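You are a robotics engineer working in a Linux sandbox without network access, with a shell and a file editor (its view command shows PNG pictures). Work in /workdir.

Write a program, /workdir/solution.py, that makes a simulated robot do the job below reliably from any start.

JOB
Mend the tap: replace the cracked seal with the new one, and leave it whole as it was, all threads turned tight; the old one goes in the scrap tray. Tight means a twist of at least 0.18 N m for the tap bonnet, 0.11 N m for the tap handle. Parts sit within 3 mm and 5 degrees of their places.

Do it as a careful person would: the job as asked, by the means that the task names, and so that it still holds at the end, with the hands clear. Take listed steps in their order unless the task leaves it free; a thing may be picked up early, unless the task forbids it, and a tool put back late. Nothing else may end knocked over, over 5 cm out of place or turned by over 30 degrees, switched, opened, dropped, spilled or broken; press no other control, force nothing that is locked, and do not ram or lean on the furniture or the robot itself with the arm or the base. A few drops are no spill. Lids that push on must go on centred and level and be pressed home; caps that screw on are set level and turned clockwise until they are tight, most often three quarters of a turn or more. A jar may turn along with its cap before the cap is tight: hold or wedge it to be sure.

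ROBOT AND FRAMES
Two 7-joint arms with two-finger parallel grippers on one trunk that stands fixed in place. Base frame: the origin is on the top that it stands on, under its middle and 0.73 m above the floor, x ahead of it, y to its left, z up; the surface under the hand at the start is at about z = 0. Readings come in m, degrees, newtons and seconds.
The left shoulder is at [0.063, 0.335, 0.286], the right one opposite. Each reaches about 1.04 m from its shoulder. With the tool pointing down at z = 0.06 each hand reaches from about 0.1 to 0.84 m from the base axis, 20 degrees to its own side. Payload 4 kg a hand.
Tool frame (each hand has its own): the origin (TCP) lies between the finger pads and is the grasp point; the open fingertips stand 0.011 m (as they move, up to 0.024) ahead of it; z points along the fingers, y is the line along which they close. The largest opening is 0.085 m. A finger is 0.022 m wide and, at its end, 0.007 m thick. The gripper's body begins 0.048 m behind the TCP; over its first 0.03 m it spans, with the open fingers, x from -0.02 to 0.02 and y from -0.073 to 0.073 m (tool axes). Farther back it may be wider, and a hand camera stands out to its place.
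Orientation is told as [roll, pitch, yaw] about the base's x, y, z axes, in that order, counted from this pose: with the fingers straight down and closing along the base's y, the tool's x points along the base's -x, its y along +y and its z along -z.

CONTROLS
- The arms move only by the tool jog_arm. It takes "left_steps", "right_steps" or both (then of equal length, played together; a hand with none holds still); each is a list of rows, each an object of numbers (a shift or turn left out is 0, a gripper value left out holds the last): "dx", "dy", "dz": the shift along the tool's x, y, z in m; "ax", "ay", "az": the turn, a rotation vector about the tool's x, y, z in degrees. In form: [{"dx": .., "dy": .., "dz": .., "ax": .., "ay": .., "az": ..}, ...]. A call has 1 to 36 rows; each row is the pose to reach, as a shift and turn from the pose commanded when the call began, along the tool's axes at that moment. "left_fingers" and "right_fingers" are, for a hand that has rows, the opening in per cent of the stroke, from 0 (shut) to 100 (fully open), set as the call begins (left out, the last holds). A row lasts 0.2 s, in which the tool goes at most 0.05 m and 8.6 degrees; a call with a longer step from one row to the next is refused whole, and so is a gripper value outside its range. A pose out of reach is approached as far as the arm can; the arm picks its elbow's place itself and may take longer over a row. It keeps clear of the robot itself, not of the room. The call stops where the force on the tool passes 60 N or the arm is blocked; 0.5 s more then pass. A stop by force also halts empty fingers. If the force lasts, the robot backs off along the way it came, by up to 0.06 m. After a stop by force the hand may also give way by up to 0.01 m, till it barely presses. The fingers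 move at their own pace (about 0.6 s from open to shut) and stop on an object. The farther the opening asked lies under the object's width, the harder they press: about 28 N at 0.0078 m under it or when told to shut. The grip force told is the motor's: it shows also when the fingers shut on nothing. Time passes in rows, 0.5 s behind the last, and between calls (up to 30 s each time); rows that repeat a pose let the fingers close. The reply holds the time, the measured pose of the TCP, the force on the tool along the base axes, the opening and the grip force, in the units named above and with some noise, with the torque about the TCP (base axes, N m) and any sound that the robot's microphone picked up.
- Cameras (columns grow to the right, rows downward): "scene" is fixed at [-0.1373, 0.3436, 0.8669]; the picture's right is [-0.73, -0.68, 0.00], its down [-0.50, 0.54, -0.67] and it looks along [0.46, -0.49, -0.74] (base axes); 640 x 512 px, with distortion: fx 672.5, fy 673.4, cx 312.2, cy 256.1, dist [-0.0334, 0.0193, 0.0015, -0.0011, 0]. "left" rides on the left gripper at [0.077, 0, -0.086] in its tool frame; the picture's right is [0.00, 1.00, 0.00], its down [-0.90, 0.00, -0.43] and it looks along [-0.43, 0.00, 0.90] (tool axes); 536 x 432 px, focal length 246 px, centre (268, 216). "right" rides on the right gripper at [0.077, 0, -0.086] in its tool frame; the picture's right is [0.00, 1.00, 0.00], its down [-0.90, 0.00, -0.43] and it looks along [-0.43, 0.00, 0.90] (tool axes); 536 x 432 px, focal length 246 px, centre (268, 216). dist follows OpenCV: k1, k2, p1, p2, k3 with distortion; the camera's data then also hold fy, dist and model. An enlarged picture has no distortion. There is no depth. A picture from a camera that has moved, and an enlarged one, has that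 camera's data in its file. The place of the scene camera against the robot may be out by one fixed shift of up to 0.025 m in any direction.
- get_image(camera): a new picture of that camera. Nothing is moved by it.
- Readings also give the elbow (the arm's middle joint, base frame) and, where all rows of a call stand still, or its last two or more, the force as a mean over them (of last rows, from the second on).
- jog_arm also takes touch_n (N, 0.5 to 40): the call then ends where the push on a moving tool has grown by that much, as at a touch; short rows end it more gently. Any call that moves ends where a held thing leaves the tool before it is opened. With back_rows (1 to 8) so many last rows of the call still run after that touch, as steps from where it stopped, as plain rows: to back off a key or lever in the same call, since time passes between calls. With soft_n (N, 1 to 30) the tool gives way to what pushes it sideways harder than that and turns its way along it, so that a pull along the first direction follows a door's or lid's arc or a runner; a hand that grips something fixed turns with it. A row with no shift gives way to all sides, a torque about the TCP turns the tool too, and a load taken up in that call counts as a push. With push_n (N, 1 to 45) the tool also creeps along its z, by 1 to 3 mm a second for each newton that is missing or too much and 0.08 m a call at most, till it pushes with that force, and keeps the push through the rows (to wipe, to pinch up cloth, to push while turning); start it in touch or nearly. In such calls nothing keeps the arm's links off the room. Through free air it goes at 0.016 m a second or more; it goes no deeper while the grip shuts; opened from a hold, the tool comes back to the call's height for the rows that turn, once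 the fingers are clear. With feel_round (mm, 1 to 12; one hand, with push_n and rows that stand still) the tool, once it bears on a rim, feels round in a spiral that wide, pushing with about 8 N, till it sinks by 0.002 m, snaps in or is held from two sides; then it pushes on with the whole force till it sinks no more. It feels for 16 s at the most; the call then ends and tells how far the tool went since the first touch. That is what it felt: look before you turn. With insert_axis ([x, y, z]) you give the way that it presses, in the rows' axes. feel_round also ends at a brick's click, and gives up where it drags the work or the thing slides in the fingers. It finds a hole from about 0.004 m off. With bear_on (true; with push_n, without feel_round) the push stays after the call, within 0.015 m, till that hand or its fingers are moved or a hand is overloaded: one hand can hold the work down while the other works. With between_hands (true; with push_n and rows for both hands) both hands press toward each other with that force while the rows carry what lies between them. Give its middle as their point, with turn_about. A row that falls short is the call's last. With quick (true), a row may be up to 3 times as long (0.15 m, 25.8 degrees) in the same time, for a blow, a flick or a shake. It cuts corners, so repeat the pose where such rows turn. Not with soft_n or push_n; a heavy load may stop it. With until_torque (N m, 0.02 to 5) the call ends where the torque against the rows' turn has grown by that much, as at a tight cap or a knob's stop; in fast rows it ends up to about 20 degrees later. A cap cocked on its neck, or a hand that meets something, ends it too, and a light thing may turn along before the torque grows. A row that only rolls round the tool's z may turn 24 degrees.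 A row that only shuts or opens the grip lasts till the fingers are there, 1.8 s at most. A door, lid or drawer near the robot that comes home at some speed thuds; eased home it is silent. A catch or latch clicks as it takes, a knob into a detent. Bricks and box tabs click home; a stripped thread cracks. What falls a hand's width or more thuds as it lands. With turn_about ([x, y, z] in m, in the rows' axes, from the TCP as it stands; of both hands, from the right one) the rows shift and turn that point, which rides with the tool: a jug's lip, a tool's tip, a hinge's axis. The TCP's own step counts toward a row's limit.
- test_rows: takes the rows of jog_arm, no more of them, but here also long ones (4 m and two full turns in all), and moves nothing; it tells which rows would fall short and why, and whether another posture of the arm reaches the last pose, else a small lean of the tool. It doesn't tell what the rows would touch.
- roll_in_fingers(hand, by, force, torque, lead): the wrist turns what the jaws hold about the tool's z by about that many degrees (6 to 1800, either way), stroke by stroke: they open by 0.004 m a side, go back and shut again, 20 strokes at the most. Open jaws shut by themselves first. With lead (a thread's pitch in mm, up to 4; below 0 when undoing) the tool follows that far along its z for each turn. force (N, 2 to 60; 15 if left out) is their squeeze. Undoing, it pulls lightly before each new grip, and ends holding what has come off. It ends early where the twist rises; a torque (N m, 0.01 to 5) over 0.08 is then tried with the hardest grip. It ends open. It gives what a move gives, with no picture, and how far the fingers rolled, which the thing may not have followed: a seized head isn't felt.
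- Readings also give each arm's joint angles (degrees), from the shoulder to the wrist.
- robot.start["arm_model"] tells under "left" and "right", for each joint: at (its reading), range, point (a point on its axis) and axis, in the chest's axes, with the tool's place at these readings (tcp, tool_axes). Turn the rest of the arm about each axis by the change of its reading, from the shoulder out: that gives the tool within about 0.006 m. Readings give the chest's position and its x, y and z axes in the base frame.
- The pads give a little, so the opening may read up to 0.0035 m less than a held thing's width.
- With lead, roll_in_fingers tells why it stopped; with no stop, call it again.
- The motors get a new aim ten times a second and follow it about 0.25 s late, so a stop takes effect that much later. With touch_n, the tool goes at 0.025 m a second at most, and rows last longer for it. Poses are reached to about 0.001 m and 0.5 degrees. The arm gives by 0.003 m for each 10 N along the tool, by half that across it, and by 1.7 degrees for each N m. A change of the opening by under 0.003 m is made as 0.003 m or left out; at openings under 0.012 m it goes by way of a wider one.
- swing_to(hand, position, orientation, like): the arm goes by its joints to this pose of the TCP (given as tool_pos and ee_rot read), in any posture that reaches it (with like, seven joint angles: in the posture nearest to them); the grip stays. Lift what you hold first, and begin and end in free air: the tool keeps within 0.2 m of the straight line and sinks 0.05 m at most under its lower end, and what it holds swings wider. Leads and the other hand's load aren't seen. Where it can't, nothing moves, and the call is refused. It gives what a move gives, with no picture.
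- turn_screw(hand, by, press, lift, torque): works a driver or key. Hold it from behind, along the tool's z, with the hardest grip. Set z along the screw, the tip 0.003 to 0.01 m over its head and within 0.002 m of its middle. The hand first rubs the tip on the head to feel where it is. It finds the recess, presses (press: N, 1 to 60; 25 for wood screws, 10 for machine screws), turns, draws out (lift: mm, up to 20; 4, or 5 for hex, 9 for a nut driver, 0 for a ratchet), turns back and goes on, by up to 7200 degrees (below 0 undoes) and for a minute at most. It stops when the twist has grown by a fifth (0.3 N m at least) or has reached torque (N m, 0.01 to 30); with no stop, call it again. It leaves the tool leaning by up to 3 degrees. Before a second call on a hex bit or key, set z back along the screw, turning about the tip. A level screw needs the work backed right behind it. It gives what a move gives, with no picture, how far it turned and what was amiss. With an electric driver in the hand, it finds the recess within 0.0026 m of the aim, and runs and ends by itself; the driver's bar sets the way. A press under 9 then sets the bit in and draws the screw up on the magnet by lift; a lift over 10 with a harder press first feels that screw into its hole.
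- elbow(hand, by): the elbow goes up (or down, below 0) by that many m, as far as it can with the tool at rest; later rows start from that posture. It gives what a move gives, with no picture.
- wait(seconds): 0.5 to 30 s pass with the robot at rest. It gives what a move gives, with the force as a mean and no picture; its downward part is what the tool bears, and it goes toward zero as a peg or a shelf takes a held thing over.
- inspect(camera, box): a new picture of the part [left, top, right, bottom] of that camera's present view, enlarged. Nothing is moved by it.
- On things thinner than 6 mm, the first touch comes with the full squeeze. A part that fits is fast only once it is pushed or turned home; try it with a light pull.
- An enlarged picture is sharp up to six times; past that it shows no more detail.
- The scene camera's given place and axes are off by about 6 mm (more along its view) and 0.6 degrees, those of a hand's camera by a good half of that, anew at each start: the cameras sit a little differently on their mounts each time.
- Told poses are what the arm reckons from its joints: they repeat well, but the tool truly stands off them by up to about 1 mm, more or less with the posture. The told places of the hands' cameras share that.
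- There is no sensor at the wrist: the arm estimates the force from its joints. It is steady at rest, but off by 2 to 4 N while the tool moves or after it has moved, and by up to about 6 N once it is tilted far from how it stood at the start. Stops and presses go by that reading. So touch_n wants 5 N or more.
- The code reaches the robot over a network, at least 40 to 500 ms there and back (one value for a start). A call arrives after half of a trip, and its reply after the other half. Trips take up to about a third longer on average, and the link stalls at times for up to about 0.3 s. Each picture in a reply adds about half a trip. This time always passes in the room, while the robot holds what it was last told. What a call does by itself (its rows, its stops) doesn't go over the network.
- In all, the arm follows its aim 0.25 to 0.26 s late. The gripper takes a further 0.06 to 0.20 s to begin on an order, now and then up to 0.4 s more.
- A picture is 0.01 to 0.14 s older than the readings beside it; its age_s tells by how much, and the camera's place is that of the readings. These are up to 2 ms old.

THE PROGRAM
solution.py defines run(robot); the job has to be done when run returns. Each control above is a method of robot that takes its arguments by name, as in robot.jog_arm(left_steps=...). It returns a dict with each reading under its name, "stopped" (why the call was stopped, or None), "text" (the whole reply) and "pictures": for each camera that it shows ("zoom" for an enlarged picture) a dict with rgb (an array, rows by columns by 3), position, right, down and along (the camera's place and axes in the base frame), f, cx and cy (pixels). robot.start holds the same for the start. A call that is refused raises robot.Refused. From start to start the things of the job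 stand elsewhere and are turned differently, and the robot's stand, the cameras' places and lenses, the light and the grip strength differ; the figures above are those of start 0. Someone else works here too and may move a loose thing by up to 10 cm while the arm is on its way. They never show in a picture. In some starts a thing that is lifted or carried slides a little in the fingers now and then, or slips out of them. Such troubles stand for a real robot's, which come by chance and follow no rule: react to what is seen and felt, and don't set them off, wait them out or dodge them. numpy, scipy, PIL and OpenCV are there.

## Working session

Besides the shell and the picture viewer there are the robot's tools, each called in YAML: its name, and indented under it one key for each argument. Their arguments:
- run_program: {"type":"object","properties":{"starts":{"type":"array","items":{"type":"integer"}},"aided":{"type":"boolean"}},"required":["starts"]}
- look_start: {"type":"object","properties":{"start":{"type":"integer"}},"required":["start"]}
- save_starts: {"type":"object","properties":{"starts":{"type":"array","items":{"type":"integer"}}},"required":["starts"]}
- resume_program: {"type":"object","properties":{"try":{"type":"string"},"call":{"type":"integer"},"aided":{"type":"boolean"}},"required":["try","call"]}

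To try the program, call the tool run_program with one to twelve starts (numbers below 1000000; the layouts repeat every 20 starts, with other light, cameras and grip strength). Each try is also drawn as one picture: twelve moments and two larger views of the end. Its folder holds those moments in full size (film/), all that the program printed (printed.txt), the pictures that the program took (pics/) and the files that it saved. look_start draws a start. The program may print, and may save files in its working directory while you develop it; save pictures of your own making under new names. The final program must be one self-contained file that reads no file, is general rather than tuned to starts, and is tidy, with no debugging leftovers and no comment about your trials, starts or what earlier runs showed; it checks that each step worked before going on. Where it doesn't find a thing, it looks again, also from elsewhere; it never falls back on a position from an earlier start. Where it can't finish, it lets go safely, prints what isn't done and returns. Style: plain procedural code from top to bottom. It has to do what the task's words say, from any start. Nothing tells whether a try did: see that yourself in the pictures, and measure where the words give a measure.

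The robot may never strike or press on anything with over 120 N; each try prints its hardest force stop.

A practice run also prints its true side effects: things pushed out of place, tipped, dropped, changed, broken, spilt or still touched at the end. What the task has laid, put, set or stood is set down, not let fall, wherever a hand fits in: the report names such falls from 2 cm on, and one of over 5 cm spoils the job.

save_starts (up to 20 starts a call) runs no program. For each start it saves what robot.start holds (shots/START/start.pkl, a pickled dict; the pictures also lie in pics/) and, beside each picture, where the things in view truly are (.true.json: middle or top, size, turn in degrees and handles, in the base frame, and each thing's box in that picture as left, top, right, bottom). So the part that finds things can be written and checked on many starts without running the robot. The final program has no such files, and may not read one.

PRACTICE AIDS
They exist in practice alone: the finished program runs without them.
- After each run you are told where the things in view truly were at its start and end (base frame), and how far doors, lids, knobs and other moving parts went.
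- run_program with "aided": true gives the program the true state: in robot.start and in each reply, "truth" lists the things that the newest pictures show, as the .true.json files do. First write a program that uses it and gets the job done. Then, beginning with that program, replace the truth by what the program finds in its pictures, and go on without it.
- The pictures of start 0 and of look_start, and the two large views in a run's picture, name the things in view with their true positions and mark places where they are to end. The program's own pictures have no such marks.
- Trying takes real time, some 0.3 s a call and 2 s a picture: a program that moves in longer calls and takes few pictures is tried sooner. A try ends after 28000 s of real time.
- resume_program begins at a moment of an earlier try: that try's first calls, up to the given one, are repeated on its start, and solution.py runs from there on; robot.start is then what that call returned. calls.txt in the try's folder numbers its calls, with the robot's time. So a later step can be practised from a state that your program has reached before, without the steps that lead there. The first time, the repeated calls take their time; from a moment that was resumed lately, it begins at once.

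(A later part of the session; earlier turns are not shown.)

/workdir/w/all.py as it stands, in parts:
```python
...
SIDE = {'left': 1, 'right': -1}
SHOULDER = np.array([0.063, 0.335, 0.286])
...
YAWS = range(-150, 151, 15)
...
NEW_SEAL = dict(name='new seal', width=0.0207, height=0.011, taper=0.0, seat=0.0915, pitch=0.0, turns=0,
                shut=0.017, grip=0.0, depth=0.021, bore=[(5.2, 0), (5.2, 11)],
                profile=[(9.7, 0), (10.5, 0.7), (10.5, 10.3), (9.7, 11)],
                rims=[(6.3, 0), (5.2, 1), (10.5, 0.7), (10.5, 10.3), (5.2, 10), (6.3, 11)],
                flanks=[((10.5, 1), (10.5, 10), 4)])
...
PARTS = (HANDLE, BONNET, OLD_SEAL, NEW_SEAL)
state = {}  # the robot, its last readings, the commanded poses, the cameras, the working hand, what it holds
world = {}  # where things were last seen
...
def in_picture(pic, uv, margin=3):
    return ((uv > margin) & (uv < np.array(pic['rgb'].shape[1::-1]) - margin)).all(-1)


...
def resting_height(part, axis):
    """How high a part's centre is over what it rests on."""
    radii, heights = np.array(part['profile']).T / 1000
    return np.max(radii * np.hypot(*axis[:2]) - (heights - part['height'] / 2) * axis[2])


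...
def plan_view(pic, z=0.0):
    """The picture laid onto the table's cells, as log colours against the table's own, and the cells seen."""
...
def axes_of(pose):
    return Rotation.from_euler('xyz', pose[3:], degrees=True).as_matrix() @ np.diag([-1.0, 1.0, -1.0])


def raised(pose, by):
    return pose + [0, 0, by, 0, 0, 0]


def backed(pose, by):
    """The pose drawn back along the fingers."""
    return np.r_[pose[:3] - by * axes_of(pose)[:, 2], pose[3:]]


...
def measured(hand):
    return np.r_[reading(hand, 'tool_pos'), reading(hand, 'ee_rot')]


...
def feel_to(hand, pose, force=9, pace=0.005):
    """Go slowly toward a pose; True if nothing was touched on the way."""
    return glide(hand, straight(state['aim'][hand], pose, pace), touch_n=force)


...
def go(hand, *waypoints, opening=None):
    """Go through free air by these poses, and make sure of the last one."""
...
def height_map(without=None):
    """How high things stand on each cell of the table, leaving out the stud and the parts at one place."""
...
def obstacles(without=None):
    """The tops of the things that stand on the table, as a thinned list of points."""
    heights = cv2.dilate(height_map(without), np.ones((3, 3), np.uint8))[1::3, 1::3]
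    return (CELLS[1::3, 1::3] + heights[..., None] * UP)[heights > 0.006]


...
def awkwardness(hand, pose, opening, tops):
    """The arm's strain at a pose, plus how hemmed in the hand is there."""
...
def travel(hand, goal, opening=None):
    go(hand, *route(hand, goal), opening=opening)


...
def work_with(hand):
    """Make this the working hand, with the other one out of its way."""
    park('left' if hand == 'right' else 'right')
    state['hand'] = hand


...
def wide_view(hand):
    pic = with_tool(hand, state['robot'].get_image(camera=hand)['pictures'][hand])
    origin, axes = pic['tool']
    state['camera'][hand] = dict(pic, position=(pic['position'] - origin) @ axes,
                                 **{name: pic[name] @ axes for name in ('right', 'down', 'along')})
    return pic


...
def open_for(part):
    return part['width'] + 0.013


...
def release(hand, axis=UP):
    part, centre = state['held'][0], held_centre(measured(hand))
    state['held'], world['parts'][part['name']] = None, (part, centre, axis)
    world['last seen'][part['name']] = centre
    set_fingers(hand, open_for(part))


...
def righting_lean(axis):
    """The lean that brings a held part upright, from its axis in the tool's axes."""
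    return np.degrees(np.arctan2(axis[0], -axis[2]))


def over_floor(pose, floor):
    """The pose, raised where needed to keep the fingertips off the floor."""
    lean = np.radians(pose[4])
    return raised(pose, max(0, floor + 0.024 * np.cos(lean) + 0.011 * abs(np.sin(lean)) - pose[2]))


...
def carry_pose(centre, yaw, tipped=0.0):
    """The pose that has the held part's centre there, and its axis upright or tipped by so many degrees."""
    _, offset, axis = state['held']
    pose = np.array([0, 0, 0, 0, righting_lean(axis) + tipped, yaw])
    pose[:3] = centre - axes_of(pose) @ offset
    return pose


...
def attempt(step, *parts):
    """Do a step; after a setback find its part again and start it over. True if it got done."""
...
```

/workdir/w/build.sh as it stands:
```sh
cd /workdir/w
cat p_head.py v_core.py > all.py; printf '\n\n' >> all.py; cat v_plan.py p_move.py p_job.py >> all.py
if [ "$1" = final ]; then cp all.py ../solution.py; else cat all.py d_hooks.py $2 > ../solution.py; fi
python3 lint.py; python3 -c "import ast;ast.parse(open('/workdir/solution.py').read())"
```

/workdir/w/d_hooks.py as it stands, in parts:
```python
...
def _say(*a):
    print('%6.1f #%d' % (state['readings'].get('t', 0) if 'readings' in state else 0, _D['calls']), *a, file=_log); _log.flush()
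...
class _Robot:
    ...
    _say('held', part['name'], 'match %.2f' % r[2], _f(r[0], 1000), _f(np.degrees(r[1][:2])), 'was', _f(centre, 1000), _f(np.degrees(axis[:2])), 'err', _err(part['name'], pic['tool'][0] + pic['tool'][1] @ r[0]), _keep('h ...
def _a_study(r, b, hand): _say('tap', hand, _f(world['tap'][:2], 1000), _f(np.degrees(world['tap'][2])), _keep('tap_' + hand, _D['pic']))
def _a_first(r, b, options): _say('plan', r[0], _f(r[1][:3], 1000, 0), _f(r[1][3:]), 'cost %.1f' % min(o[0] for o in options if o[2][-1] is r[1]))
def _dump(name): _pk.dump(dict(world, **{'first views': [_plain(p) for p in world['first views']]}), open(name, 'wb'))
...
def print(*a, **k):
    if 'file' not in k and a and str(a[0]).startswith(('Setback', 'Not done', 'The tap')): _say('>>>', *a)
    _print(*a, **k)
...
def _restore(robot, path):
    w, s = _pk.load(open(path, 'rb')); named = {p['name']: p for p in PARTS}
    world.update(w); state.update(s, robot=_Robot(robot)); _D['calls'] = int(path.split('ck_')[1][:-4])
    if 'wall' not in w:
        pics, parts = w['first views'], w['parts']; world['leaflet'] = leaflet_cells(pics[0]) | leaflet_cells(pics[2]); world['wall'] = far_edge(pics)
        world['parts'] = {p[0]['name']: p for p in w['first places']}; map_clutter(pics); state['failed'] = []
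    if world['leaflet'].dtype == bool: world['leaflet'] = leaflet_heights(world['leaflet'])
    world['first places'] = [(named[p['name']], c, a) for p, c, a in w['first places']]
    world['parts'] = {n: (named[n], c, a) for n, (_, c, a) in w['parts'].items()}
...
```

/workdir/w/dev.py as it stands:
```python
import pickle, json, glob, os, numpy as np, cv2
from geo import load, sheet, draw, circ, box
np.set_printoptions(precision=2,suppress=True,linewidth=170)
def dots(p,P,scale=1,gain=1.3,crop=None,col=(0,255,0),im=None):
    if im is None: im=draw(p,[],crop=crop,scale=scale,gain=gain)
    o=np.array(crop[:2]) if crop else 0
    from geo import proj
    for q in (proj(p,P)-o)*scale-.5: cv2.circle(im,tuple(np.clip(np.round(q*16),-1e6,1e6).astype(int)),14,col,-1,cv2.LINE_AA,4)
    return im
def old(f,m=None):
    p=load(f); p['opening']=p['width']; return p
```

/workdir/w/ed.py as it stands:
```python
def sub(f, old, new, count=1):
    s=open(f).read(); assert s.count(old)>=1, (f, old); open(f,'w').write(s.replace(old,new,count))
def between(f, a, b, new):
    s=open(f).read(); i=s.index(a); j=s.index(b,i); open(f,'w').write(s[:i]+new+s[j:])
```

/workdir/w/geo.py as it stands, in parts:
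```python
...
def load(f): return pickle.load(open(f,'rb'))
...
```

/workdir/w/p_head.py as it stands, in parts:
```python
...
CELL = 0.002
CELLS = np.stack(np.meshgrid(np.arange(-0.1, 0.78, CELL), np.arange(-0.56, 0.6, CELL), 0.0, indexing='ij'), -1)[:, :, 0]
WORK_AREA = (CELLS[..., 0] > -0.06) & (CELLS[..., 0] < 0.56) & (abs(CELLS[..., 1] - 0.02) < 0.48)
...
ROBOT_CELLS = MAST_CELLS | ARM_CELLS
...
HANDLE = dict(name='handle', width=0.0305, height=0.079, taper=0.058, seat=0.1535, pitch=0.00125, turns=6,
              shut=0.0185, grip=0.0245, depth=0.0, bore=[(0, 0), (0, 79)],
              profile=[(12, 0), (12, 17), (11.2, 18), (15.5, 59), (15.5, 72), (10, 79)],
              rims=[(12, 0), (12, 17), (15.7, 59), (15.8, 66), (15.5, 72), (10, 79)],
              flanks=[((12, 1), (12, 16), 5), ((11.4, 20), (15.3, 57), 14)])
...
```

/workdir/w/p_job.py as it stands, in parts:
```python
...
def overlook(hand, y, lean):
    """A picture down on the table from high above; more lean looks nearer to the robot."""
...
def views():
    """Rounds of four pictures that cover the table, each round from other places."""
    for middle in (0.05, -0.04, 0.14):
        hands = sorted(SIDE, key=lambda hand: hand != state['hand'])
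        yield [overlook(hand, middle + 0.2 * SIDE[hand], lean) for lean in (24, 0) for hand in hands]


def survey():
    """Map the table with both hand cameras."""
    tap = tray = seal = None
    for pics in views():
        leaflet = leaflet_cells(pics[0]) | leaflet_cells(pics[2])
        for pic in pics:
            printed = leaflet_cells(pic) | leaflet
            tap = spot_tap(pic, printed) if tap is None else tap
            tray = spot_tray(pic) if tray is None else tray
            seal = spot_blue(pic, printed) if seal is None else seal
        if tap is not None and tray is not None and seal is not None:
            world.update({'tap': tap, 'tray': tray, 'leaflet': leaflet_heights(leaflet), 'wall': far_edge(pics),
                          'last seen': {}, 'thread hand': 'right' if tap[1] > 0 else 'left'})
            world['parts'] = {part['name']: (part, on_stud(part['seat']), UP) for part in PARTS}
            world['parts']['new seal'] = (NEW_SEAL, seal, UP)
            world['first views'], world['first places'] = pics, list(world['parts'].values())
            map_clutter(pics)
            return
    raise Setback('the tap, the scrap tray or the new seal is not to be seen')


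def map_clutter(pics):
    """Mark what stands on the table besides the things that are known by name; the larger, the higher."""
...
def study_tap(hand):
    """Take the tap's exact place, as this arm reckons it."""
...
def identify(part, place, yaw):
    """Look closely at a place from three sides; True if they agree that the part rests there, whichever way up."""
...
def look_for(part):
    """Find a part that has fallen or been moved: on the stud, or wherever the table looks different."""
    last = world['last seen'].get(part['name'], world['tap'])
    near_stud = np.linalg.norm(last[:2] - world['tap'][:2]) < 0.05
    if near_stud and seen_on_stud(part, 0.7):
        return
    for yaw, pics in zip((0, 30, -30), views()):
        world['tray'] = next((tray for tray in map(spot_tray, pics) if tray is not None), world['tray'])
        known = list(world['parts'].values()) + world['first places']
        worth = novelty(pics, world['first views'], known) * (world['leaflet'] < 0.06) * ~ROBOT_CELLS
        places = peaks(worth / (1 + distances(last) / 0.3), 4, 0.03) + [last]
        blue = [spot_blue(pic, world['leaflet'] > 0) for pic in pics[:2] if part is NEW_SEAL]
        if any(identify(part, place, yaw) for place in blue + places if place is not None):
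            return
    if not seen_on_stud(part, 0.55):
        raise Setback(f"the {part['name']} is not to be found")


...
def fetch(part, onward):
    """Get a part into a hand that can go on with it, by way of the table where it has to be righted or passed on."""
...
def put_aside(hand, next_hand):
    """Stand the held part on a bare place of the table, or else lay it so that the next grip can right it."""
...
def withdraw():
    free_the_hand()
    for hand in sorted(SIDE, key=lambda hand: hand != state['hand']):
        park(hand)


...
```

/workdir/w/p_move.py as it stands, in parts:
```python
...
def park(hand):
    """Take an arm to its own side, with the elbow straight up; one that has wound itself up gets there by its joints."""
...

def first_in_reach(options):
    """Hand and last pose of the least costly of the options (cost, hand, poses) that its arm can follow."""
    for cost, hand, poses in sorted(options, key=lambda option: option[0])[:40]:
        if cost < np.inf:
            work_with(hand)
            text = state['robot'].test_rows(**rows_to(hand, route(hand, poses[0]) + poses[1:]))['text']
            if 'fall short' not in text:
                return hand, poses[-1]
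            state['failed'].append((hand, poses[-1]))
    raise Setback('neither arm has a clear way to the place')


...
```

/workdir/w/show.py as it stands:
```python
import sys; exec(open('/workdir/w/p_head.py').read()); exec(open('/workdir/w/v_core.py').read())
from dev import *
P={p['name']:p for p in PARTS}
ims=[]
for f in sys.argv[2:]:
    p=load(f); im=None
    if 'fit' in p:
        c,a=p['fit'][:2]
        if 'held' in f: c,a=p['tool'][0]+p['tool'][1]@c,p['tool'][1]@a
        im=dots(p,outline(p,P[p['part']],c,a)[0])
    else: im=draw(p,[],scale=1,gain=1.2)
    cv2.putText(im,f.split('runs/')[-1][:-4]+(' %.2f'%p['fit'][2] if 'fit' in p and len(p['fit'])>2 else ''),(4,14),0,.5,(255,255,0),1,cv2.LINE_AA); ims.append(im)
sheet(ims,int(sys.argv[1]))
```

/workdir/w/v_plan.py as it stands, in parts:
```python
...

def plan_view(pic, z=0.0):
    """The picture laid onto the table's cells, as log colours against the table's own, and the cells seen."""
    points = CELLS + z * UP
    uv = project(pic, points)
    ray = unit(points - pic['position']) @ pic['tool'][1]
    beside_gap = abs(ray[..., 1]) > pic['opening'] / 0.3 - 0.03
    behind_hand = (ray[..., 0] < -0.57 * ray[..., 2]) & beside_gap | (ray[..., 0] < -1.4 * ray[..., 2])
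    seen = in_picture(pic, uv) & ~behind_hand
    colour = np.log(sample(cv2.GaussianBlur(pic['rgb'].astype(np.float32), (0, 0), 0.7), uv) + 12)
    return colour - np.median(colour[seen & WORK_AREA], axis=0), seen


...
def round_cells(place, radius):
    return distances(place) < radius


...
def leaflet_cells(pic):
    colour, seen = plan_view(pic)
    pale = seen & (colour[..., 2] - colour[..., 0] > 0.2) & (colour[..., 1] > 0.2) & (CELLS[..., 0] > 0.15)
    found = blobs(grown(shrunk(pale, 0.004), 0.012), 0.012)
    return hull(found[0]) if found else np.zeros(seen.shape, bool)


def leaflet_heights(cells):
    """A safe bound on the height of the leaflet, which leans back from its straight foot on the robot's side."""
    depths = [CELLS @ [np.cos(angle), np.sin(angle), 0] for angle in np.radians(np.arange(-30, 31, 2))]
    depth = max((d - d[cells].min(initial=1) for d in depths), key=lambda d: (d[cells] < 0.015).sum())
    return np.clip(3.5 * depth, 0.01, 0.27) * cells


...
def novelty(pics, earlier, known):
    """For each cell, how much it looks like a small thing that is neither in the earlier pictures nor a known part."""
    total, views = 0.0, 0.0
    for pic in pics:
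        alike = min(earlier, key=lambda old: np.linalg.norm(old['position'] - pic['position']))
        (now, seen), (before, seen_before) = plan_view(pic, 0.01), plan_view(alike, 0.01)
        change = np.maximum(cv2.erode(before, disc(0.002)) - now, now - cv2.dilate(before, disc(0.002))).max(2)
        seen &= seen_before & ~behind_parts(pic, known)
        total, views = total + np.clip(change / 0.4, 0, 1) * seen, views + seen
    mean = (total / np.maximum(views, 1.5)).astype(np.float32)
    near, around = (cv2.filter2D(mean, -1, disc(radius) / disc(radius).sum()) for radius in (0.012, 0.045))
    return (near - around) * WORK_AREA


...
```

resume_program:
  try: "048_start142"
  call: 338

```text
start 142: the program ran to its end; ended at 896 s after 123 calls; force stops 0; side effects: none; picture: runs/051_start142/film.png
truly, at the start (base frame, m): new seal middle [0.249, 0.154, 0.006], turned -32.0 degrees; tap bonnet middle [0.12, -0.02, 0.089], turned -90.0 degrees; tap handle middle [0.12, -0.02, 0.154], turned -90.0 degrees; drip scrap top [0.18, -0.334, 0.004], turned -97.0 degrees; leaflet middle [0.383, -0.314, 0.133], turned -81.0 degrees; handle rest middle [0.182, -0.191, 0.017], turned -110.0 degrees; scrap tray middle [0.18, -0.334, 0.013], turned -97.0 degrees
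truly, at the end (base frame, m): new seal middle [0.12, -0.02, 0.091], turned -45.0 degrees; tap bonnet middle [0.12, -0.02, 0.089], turned 5.0 degrees; tap handle middle [0.12, -0.02, 0.154], turned 74.0 degrees; cracked seal middle [0.194, -0.331, 0.01], turned 60.0 degrees; drip scrap top [0.18, -0.334, 0.004], turned -97.0 degrees; leaflet middle [0.383, -0.314, 0.133], turned -81.0 degrees; tap spares carton middle [0.41, 0.4, 0.028], turned -98.0 degrees
The tap: steps left 0
```

```bash
cd /workdir/w; cat > e53.py <<'E'
def _resume(robot, path):
    _restore(robot, path); state['readings'] = state['robot'].wait(seconds=0.5); state['aim'] = {k: measured(k) for k in SIDE}
def run(robot):
  try:
    _resume(robot, '/workdir/runs/048_start119/ck_32.pkl'); del world['parts']['handle']; state['hand'] = 'right'
    for hand in ('right', 'left'):
        work_with(hand)
        for x, y, z, lean, yaw in ((0.2, 0.1, 0.38, 24, 0), (0.15, 0.1, 0.38, 24, 0), (0.15, 0.08, 0.38, 24, -30)):
            pose = np.array([x, y * SIDE[hand], z, 0, lean, yaw * SIDE[hand]])
            try: travel(hand, pose, 0.06); wide_view(hand)
            except Setback as e: print(e, pose)
  except Exception: _say(_tb.format_exc()); print(_tb.format_exc()[-900:])
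E
ls ../runs/048_start119/ck*; sh build.sh x e53.py
```

```text
../runs/048_start119/ck_32.pkl
undefined set() unused {None} long [] lines 1544
```

resume_program:
  try: "048_start119"
  call: 91

```text
start 119: the program ran to its end; ended at 214 s after 15 calls; force stops 0; side effects: none; picture: runs/052_start119/film.png
truly, at the start (base frame, m): new seal middle [0.168, 0.253, 0.006], turned 86.0 degrees; tap bonnet middle [0.22, 0.08, 0.089], turned -90.0 degrees; tap handle middle [0.22, 0.08, 0.154], turned -90.0 degrees; drip scrap top [0.252, -0.236, 0.004], turned -99.0 degrees; leaflet middle [0.494, -0.272, 0.133], turned -106.0 degrees; scrap tray middle [0.252, -0.236, 0.013], turned -99.0 degrees; handle rest middle [0.192, -0.054, 0.017], turned -52.0 degrees
truly, at the end (base frame, m): new seal middle [0.168, 0.253, 0.006], turned 86.0 degrees; tap bonnet middle [0.22, 0.08, 0.089], turned -90.0 degrees; tap handle middle [-0.082, 0.306, 0.015], turned -62.0 degrees; drip scrap top [0.252, -0.236, 0.004], turned -99.0 degrees; handle rest middle [0.192, -0.054, 0.017], turned -52.0 degrees
```

```bash
cd /workdir/w; cut -c1-150 ../runs/052_start119/log.txt | head -30; python3 show.py 3 ../runs/052_start119/*wide*.pkl
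```

```text
 185.8 #34   jog r travel 13 [199.5, -99.1, 380.3] [-0.1, 24.2, 0.0] F [0.9, 0.1, -2.2] Tz -0.07 w 59.7 0.1 el 0.66  
 189.1 #35 wide 001_wide_right
 189.1 #36   jog r travel 7 [149.2, -99.6, 380.2] [-0.1, 24.1, 0.0] F [1.2, 0.3, -1.6] Tz 0.1 w 59.7 0.1 el 0.68  
 191.3 #37 wide 002_wide_right
 191.3 #38   jog r travel 10 [150.1, -79.6, 379.4] [-0.2, 24.2, 29.8] F [0.8, 1.1, -1.3] Tz 0.11 w 59.7 0.0 el 0.66  
 194.1 #39 wide 003_wide_right
 194.1 #40   jog r travel 21 [279.0, -550.5, 420.3] [0.2, 0.0, -100.1] F [-0.7, 1.2, -0.5] Tz -0.02 w 59.7 0.1 el 0.64  
 199.2 #41    swing_to right [0.06, -0.33, 0.71] [280.1, -549.3, 420.4] [-54.5, 0.0, -9.4, 85.7, 0.0, 94.4, 125.2] 
 204.9 #42   jog l travel 17 [200.0, 100.0, 379.8] [-0.1, 24.2, -0.2] F [1.8, 0.8, 0.0] Tz 0.15 w 60.4 0.3 el 0.7  
 209.0 #43 wide 004_wide_left
 209.0 #44   jog l travel 7 [150.0, 100.2, 380.1] [-0.1, 24.1, -0.1] F [2.0, 0.6, -0.3] Tz 0.28 w 60.4 0.0 el 0.71  
 211.2 #45 wide 005_wide_left
 211.2 #46   jog l travel 9 [150.1, 79.8, 379.7] [0.3, 24.2, -30.0] F [1.1, 1.1, -0.6] Tz 0.02 w 60.4 0.0 el 0.68  
 213.8 #47 wide 006_wide_left
```

View /workdir/w/m.png

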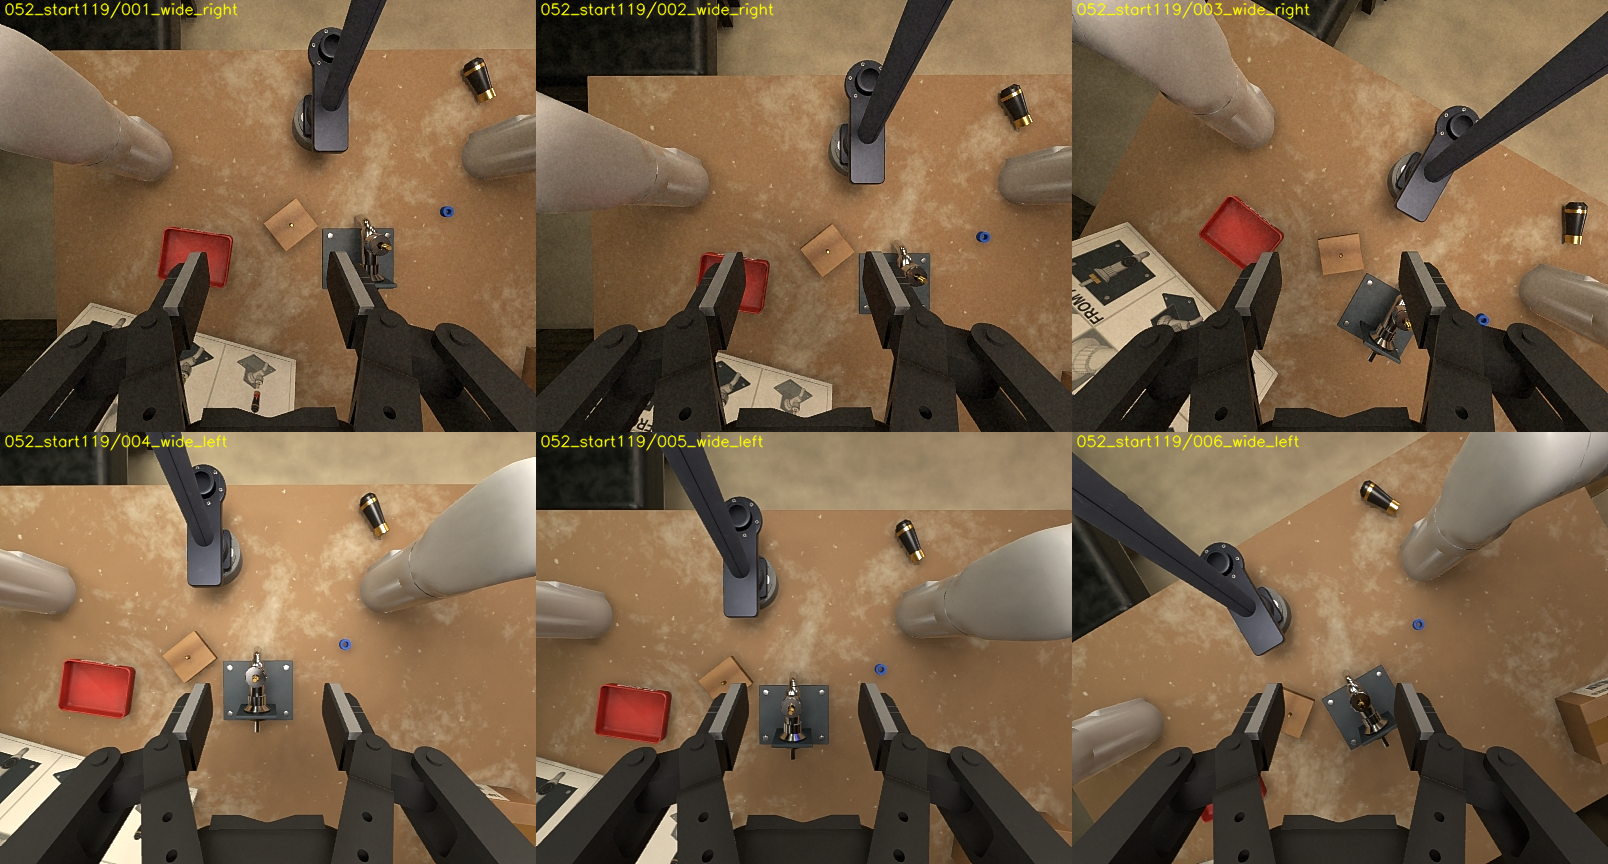

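```bash
cd /workdir/w; python3 - <<'E'
from ed import *
sub('p_head.py', "np.arange(-0.1, 0.78, CELL), np.arange(-0.56, 0.6, CELL), 0.0, indexing='ij'), -1)[:, :, 0]", "np.arange(-0.16, 0.78, CELL), np.arange(-0.56, 0.6, CELL), 0.0, indexing='ij'), -1)[:, :, 0]")
sub('v_plan.py', "    return (near - around) * WORK_AREA\n", "    return near - around\n")
sub('p_job.py', '''def survey():
''', '''def views_behind():
    """Two pictures of the table round the trunk and behind the arms' bases, which hide it from the front."""
    pics = []
    for hand in working_hand_first():
        work_with(hand)
        travel(hand, np.array([0.2, 0.1 * SIDE[hand], 0.38, 0, 24, 0]), 0.06)
        pics.append(wide_view(hand))
    return pics


def survey():
''')
sub('p_job.py', """        hands = sorted(SIDE, key=lambda hand: hand != state['hand'])
        yield [overlook(hand, middle + 0.2 * SIDE[hand], lean) for lean in (24, 0) for hand in hands]
""", """        yield [overlook(hand, middle + 0.2 * SIDE[hand], lean) for lean in (24, 0) for hand in working_hand_first()]
""")
sub('p_job.py', "    for hand in sorted(SIDE, key=lambda hand: hand != state['hand']):\n        park(hand)", "    for hand in working_hand_first():\n        park(hand)")
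sub('p_move.py', '''def first_in_reach(options):''', '''def working_hand_first():
    return sorted(SIDE, key=lambda hand: hand != state['hand'])


def first_in_reach(options):''')
sub('p_job.py', """        worth = novelty(pics, world['first views'], known) * (world['leaflet'] < 0.06) * ~ROBOT_CELLS
""", """        open_table = (world['leaflet'] < 0.06) & ~ROBOT_CELLS & (CELLS[..., 0] < world['wall'])
        worth = novelty(pics + views_behind(), world['first views'], known) * open_table
""")
sub('p_job.py', """    survey()
    study_tap(world['thread hand'])
""", """    survey()
    world['first views'] += views_behind()
    map_clutter(world['first views'])
    study_tap(world['thread hand'])
""")
sub('d_hooks.py', "def _a_study(r, b, hand): _say(", "def _a_study(r, b, hand): _dump('world.pkl'); _say(")
sub('d_hooks.py', "    if 'wall' not in w:\n", "    if 'wall' not in w or w['clutter'].shape != CELLS.shape[:2]:\n")
sub('d_hooks.py', "world['leaflet'] = leaflet_cells(pics[0]) | leaflet_cells(pics[2]); world['wall']", "world['leaflet'] = leaflet_heights(leaflet_cells(pics[0]) | leaflet_cells(pics[2])); world['wall']")
E
cat > e53.py <<'E'
def _resume(robot, path):
    _restore(robot, path); state['readings'] = state['robot'].wait(seconds=0.5); state['aim'] = {k: measured(k) for k in SIDE}
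def run(robot):
  try:
    _resume(robot, '/workdir/runs/048_start119/ck_32.pkl'); state['hand'] = 'right'
    del world['parts']['handle']
    behind = views_behind()
    map_clutter(world['first views'] + behind); world['clutter'][round_cells((-0.082, 0.306), 0.07)] = 0; _dump('w2.pkl')
    print('identify', identify(HANDLE, np.array([-0.085, 0.31, 0]), 0), world['parts'].get('handle', [0])[1:])
    hand = fetch(HANDLE, lambda hand, lean: (lean / 10) ** 2 if hand == 'right' and abs(lean) < 12 else np.inf)
    put_aside(hand, hand); withdraw()
  except Exception: _say(_tb.format_exc()); print(_tb.format_exc()[-900:])
E
sh build.sh x e53.py
```

```text
undefined set() unused {None} long [] lines 1560
```

resume_program:
  try: "048_start119"
  call: 91

```text
start 119: the program ran to its end; ended at 211 s after 11 calls; force stops 0; side effects: none; picture: runs/053_start119/film.png
truly, at the start (base frame, m): new seal middle [0.168, 0.253, 0.006], turned 86.0 degrees; tap bonnet middle [0.22, 0.08, 0.089], turned -90.0 degrees; tap handle middle [0.22, 0.08, 0.154], turned -90.0 degrees; drip scrap top [0.252, -0.236, 0.004], turned -99.0 degrees; leaflet middle [0.494, -0.272, 0.133], turned -106.0 degrees; scrap tray middle [0.252, -0.236, 0.013], turned -99.0 degrees; handle rest middle [0.192, -0.054, 0.017], turned -52.0 degrees
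truly, at the end (base frame, m): new seal middle [0.168, 0.253, 0.006], turned 86.0 degrees; tap bonnet middle [0.22, 0.08, 0.089], turned -90.0 degrees; tap handle middle [0.253, 0.221, 0.04], turned -93.0 degrees; drip scrap top [0.252, -0.236, 0.004], turned -99.0 degrees
identify False []
Traceback (most recent call last):
  File "solution.py", line 1661, in run
    hand = fetch(HANDLE, lambda hand, lean: (lean / 10) ** 2 if hand == 'right' and abs(lean) < 12 else np.inf)
  File "solution.py", line 1212, in fetch
    hand = unscrew(part) if part['turns'] and is_on_stud(part) else pick_up(part, onward)
                                                                    ~~~~~~~^^^^^^^^^^^^^^
  File "solution.py", line 1599, in g
    before = state.get('held'); r = f(*a, **k)
                                    ~^^^^^^^^^
  File "solution.py", line 1193, in pick_up
    world['last seen'][part['name']] = world['parts'][part['name']][1]
                                       ~~~~~~~~~~~~~~^^^^^^^^^^^^^^
KeyError: 'handle'
```

```bash
cd /workdir/runs; sed -n '92,103p' 048_start119/log.txt | cut -c1-260; echo; cut -c1-200 053_start119/log.txt | head -14; sed -n '88,95p' 053_start119/calls.txt | cut -c1-200;  cd /workdir/w; python3 show.py 3 ../runs/053_start119/*wide*.pkl
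```

```text
 178.2 #88   jog r stroke 9 [220.2, 79.1, 187.9] [0.0, 0.2, 19.8] F [-0.5, -0.3, -1.2] Tz -0.03 w 30.4 36.8 el 0.6  
 181.0 #89   jog r feel_to 3 [219.4, 78.6, 202.8] [0.0, 0.2, 19.7] F [-1.2, 0.3, -2.3] Tz -0.14 w 30.4 38.0 el 0.61  
 182.2 #89 put_aside ['right', 'right']
 182.2 #89 peaks [([256.0, 234.0], 0.35), ([306.0, 234.0], 0.33), ([404.0, 142.0], 0.32), ([414.0, 40.0], 0.31), ([420.0, 90.0], 0.31), ([390.0, 192.0], 0.3)]
 182.2 #90 plan right [257.0, 234.0, 64.0] [0.0, 0.2, 0.0] cost 0.0
 182.2 #91   jog r travel 10 [256.8, 233.8, 202.2] [0.0, 0.3, 0.0] F [-0.6, 0.1, -0.2] Tz 0.0 w 18.2 0.0 el 0.54 stopped in row 6 (right hand): the held thing left the tool; the commanded pose is now the measured one ['heard: thud']
 184.7 #91 >>> Setback: the handle has slipped out of the fingers.
 184.7 #91 free_the_hand []
 184.7 #92   jog r feel_to 10 [256.8, 233.8, 250.3] [0.0, 0.3, 0.1] F [-0.9, 0.8, -1.0] Tz -0.09 w 18.2 0.0 el 0.55  
 187.3 #92 look_for ['handle']
 187.3 #93   jog r overlook 14 [351.4, -149.4, 384.7] [0.1, 23.8, -5.8] F [0.3, 0.3, -1.1] Tz 0.05 w 59.7 0.2 el 0.63  
 190.7 #94 wide 014_wide_right

 187.2 #34   jog r travel 14 [200.2, -100.0, 379.5] [0.3, 24.2, 0.0] F [0.5, 0.7, -2.5] Tz 0.06 w 60.0 0.1 el 0.65  
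 190.6 #35 wide 001_wide_right
 190.6 #36   jog r travel 17 [280.7, -550.6, 419.6] [0.2, -0.1, -100.0] F [-1.0, 1.6, -0.8] Tz -0.07 w 60.0 0.1 el 0.64  
 195.0 #37    swing_to right [0.06, -0.33, 0.71] [279.6, -549.7, 420.2] [-55.4, 0.0, -10.0, 85.7, -0.2, 94.4, 125.5] 
 200.7 #38   jog l travel 17 [200.0, 100.7, 378.1] [0.1, 23.7, -0.4] F [2.9, 1.2, -0.9] Tz 0.26 w 60.4 0.1 el 0.7  
 204.8 #39 wide 002_wide_left
 204.8 #39 identify ['handle']
 204.8 #40 plan left [-140.0, 310.0, 118.0] [0.0, -25.0, 0.0] cost 3.8
 204.8 #41   jog l travel 19 [-141.9, 308.1, 119.3] [0.2, -24.8, 0.2] F [2.7, 1.7, 0.2] Tz 0.06 w 60.4 0.1 el 0.36  
 210.2 #42   jog l travel 2 [-140.1, 309.6, 117.7] [-0.1, -25.1, 0.4] F [1.5, 0.2, -0.2] Tz 0.29 w 60.4 0.0 el 0.35  
 211.1 #43 see handle match 0.00 [-85.0, 310.0, 39.5] [0.0, 0.0, 1.0] moved [0.0, 0.0, 0.0] err None 003_see_handle
 211.1 #43 see handle match 0.20 [-56.0, 296.8, 14.3] [0.7, 0.71, 0.06] moved [29.0, -13.2, 0.0] err None 004_see_handle
 211.1 #43 see handle match 0.00 [-85.0, 310.0, 39.5] [-0.0, -0.0, -1.0] moved [0.0, 0.0, 0.0] err None 005_see_handle
 211.1 #43 see handle match 0.22 [-52.7, 295.5, 14.0] [0.69, 0.72, 0.01] moved [3.3, -1.3, -0.3] err None 006_see_handle
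88 181.0 s jog_arm
89 182.2 s jog_arm
90 182.8 s test_rows
91 185.5 s jog_arm
92 187.2 s wait
93 190.6 s jog_arm
94 190.7 s get_image
95 195.0 s jog_arm
```

View /workdir/runs/053_start119/film.png

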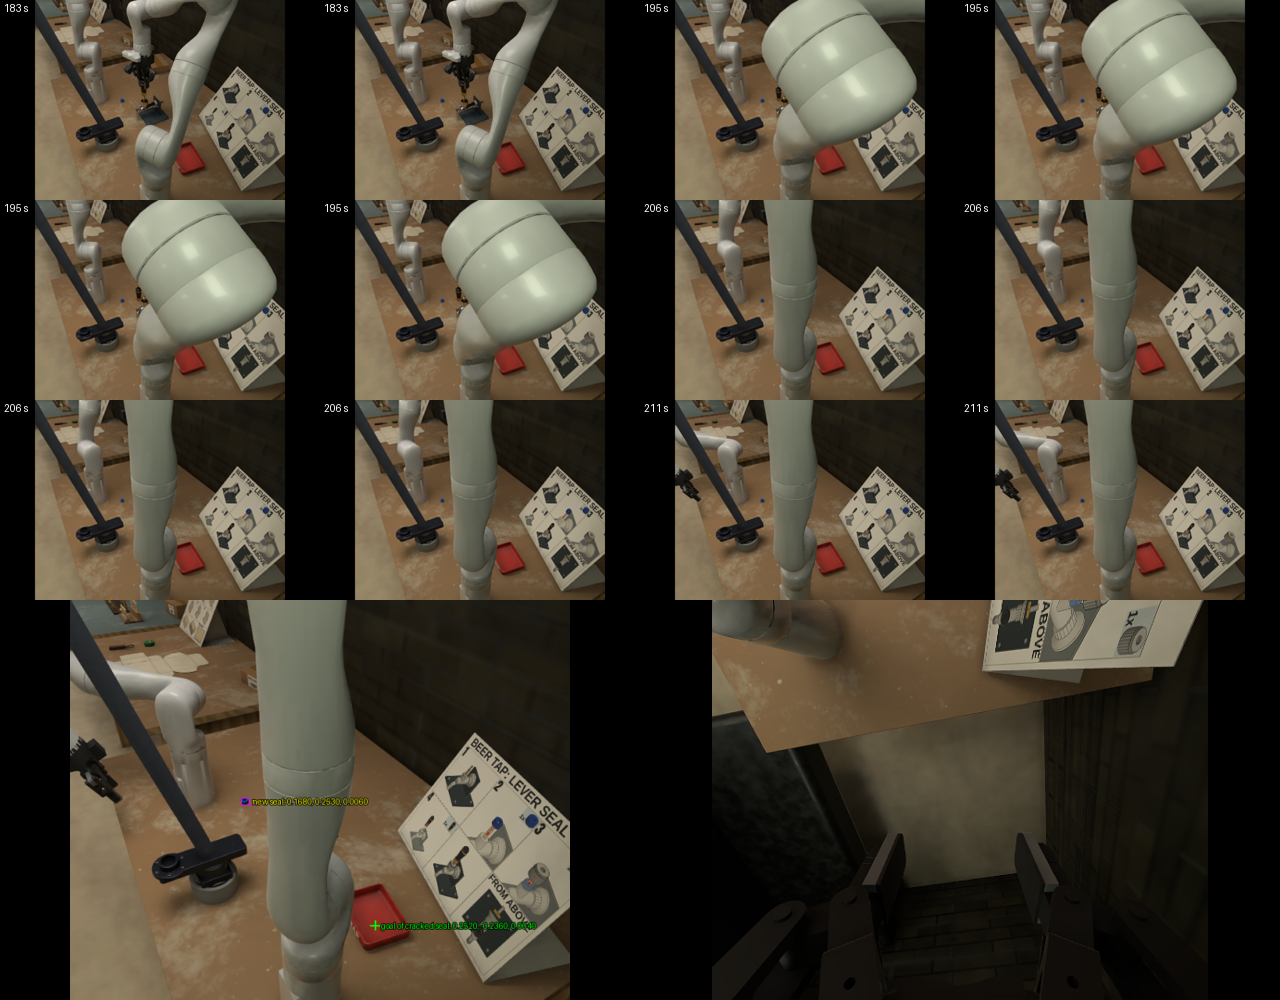

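```bash
cd /workdir/w; cat > e54.py <<'E'
def _place(part, hand, spot, tipped):
    fetch(part, lambda h, lean: 0 if h == hand and (tipped == 0 or lean < -25) else np.inf)
    tops = obstacles(); lean = righting_lean(state['held'][2]); options = []
    for yaw in YAWS:
        for t in ([tipped + k for k in (-10, 0, 10)] if tipped else (0, 10, -10, 20, -20, -30, 30)):
            axis = axes_of([0, 0, 0, 0, lean + t, yaw]) @ state['held'][2]
            pose = over_floor(carry_pose(np.r_[spot, resting_height(part, axis)], yaw, t), 0)
            options.append((awkwardness(hand, pose, open_for(part), tops), hand, [raised(pose, 0.04), pose]))
    _, pose = first_in_reach(options)
    travel(hand, raised(pose, 0.04)); feel_to(hand, pose, pace=0.003); release(hand); go(hand, backed(pose, 0.06)); park(hand)
    del world['parts'][part['name']]; world['last seen'][part['name']] = np.array([0.25, 0.2, 0.1])
def run(robot):
  try:
    robot = _Robot(robot)
    state.update(robot=robot, readings=robot.wait(seconds=0.5), held=None, hand='right', camera={}, failed=[])
    state['aim'] = {hand: measured(hand) for hand in SIDE}
    attempt(get_ready); attempt(take_off, HANDLE)
    _place(HANDLE, 'left', (-0.06, 0.24), 45)
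    _place(NEW_SEAL, 'right', (-0.07, -0.42), 0)
    for part in (HANDLE, NEW_SEAL):
        def step(part):
            hand = fetch(part, lambda hand, lean: (lean / 10) ** 2 if hand == 'right' and abs(lean) < 12 else np.inf); put_aside(hand, hand)
        print(part['name'], attempt(step, part))
    withdraw()
  except Exception: _say(_tb.format_exc()); print(_tb.format_exc()[-900:])
E
sh build.sh x e54.py
```

```text
undefined set() unused {None} long [] lines 1560
```

run_program:
  starts: [119]

```text
start 119: the program ran to its end; ended at 344 s after 170 calls; force stops 0; side effects: drip seal is still touched; picture: runs/054_start119/film.png
truly, at the start (base frame, m): new seal middle [0.168, 0.253, 0.006], turned 86.0 degrees; tap bonnet middle [0.22, 0.08, 0.089], turned -90.0 degrees; tap handle middle [0.22, 0.08, 0.154], turned -90.0 degrees; drip scrap top [0.252, -0.236, 0.004], turned -99.0 degrees; leaflet middle [0.494, -0.272, 0.133], turned -106.0 degrees; scrap tray middle [0.252, -0.236, 0.013], turned -99.0 degrees; handle rest middle [0.192, -0.054, 0.017], turned -52.0 degrees
truly, at the end (base frame, m): new seal middle [0.173, 0.257, 0.045], turned 86.0 degrees; tap bonnet middle [0.22, 0.08, 0.089], turned -90.0 degrees; tap handle middle [-0.056, 0.244, 0.015], turned -4.0 degrees; drip scrap top [0.252, -0.236, 0.004], turned -99.0 degrees; handle rest middle [0.192, -0.054, 0.017], turned -52.0 degrees; tap spares carton middle [0.51, 0.5, 0.028], turned -98.0 degrees
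204 stopped in row 10 (right hand): the held thing left the tool; the commanded pose is now the measured []
Setback: the handle has slipped out of the fingers.
Traceback (most recent call last):
  File "solution.py", line 1670, in run
    _place(NEW_SEAL, 'right', (-0.07, -0.42), 0)
    ~~~~~~^^^^^^^^^^^^^^^^^^^^^^^^^^^^^^^^^^^^^^
  File "solution.py", line 1660, in _place
    _, pose = first_in_reach(options)
              ~~~~~~~~~~~~~~^^^^^^^^^
  File "solution.py", line 1599, in g
    before = state.get('held'); r = f(*a, **k)
                                    ~^^^^^^^^^
  File "solution.py", line 798, in first_in_reach
    raise Setback('neither arm has a clear way to the place')
<run_path>.Setback: neither arm has a clear way to the place
```

```bash
cd /workdir/w; cat > t40.py <<'E'
import sys, pickle
exec(open('/workdir/w/all.py').read())
ims=[]
for d in sys.argv[1:]:
    w=pickle.load(open(d+'/world.pkl','rb')); world.clear(); world.update(w)
    named={p['name']:p for p in PARTS}; world['parts']={p['name']:(named[p['name']],c,a) for p,c,a in w['first places']}
    pics=w['first views']
    tot=0;n=0
    for p in pics:
        c,s=plan_view(p); tot=tot+np.exp(c)*s[...,None]; n=n+s
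    im=np.clip(tot/np.maximum(n,1)[...,None]*[150,120,90],0,255).astype(np.uint8)
    for sub_ in (pics[:4],pics):
        world['clutter']=np.zeros(CELLS.shape[:2]); map_clutter(sub_); h=height_map(); o=im.copy()
        for lv,col in ((0.006,(0,255,0)),(0.05,(255,255,0)),(0.15,(255,0,0))):
            cs,_=cv2.findContours((h>lv).astype(np.uint8),cv2.RETR_LIST,cv2.CHAIN_APPROX_NONE); cv2.drawContours(o,cs,-1,col,1)
        ims.append(o[::-1,::-1])
cols=min(4,len(ims)) if len(ims)>2 else 2
while len(ims)%cols: ims.append(ims[0]*0)
m=np.vstack([np.hstack(ims[k:k+cols]) for k in range(0,len(ims),cols)])
if m.shape[1]>1700: m=cv2.resize(m,None,fx=1700/m.shape[1],fy=1700/m.shape[1],interpolation=cv2.INTER_AREA)
cv2.imwrite('m.png',m[...,::-1])
E
python3 t40.py ../runs/054_start119; grep -n "plan\|Setb\|STEP\|peaks\|test" ../runs/054_start119/log.txt | cut -c1-170 | tail -32
```

```text
1:   1.3 #1 STEP []
12:  13.2 #11 plan left [270.0, 83.0, 270.0] [0.0, 0.0, 0.0] cost 2.0
17:  20.1 #16 plan right [270.0, 83.0, 270.0] [0.0, 0.0, 0.0] cost 2.0
38:  61.1 #36 plan right [216.0, 78.0, 270.0] [0.0, 0.0, 0.0] cost 2.0
41:  65.6 #38 STEP ['handle']
43:  65.6 #39 plan right [219.0, 78.0, 178.0] [0.0, 0.0, 20.0] cost 0.7
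101: 199.9 #95 peaks [([256.0, 234.0], 0.35), ([306.0, 234.0], 0.33), ([404.0, 142.0], 0.31), ([414.0, 40.0], 0.31), ([420.0, 90.0], 0.31), ([390.0, 192.0], 0.3)]
102: 199.9 #96 plan right [257.0, 234.0, 64.0] [0.0, 0.1, 0.0] cost 0.0
104: 203.5 #97 >>> Setback: the handle has slipped out of the fingers.
122: 231.8 #112 peaks [([252.0, 238.0], 0.58), ([280.0, 250.0], 0.29), ([252.0, 268.0], 0.2), ([236.0, 294.0], 0.15)]
125: 237.4 #114 plan right [252.0, 238.0, 130.0] [0.0, 0.0, 0.0] cost 2.2
131: 244.0 #117 plan right [252.0, 238.0, 130.0] [0.0, 0.0, -60.0] cost 0.4
137: 253.3 #120 plan right [252.0, 238.0, 130.0] [0.0, 0.0, -120.0] cost 0.8
172: 276.8 #124 plan left [255.0, 242.0, 64.0] [0.0, -35.0, 150.0] cost 3.5
187: 293.4 #139 plan left [-60.0, 220.0, 47.0] [0.0, 20.4, -90.0] cost 9.2
206: 324.0 #157 plan right [166.0, 253.0, 28.0] [0.0, -10.0, -150.0] cost 1.2
217: 340.5 #168   test right hand would fall short: row 5, 6, 7, 8 (row 5: the arm would meet the robot's body; short by 0.253 m and 23.0 degrees; anothe
218: 340.5 #169   test right hand would fall short: row 5, 6, 7, 8 (row 5: the arm would meet the robot's body; short by 0.239 m and 20.0 degrees; anothe
219: 340.5 #170   test right hand would fall short: row 5, 6, 7, 8 (row 5: the arm would meet the robot's body; short by 0.232 m and 16.0 degrees; no cle
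231:    raise Setback('neither arm has a clear way to the place')
232:<run_path>.Setback: neither arm has a clear way to the place
```

View /workdir/w/m.png

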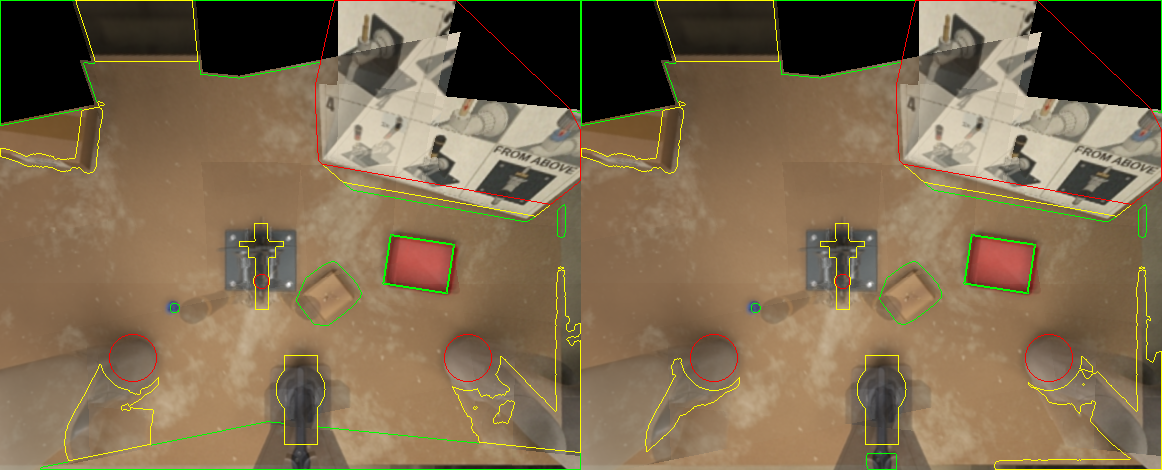

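```bash
cd /workdir/w; python3 - <<'E'
from ed import *
sub('v_plan.py', '''def plan_view(pic, z=0.0):''', '''def behind_arms(eye):
    """The cells that the arms' bases hide from this place."""
    out, hidden = (CELLS - eye)[..., :2], False
    for side in SIDE.values():
        base = (SHOULDER * [1, side, 1] - eye)[:2]
        share = np.clip(out @ base / ((out * out).sum(2) + 1e-9), 0, 1)
        hidden |= np.linalg.norm(out * share[..., None] - base, axis=2) < 0.048 + 0.07 * eye[2] * (1 - share)
    return hidden


def plan_view(pic, z=0.0):''')
sub('v_plan.py', "    seen = in_picture(pic, uv) & ~behind_hand\n", "    seen = in_picture(pic, uv) & ~behind_hand & ~behind_arms(pic['position'])\n")
E
sh build.sh x e54.py; python3 t40.py ../runs/054_start119 ../runs/048_start122
```

```text
undefined set() unused {None} long [] lines 1570Traceback (most recent call last):
  File "/workdir/w/t40.py", line 13, in <module>
    world['clutter']=np.zeros(CELLS.shape[:2]); map_clutter(sub_); h=height_map(); o=im.copy()
                                                ~~~~~~~~~~~^^^^^^
  File "<string>", line 953, in map_clutter
  File "<string>", line 624, in height_map
ValueError: operands could not be broadcast together with shapes (470,581) (440,581) 
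```

```bash
cd /workdir/w; sed -i "s/^    pics=w\['first views'\]/    pics=w['first views']; world['leaflet']=leaflet_heights(leaflet_cells(pics[0])|leaflet_cells(pics[2]))/" t40.py; python3 t40.py ../runs/054_start119 ../runs/048_start122
```

```text
(no output)
```

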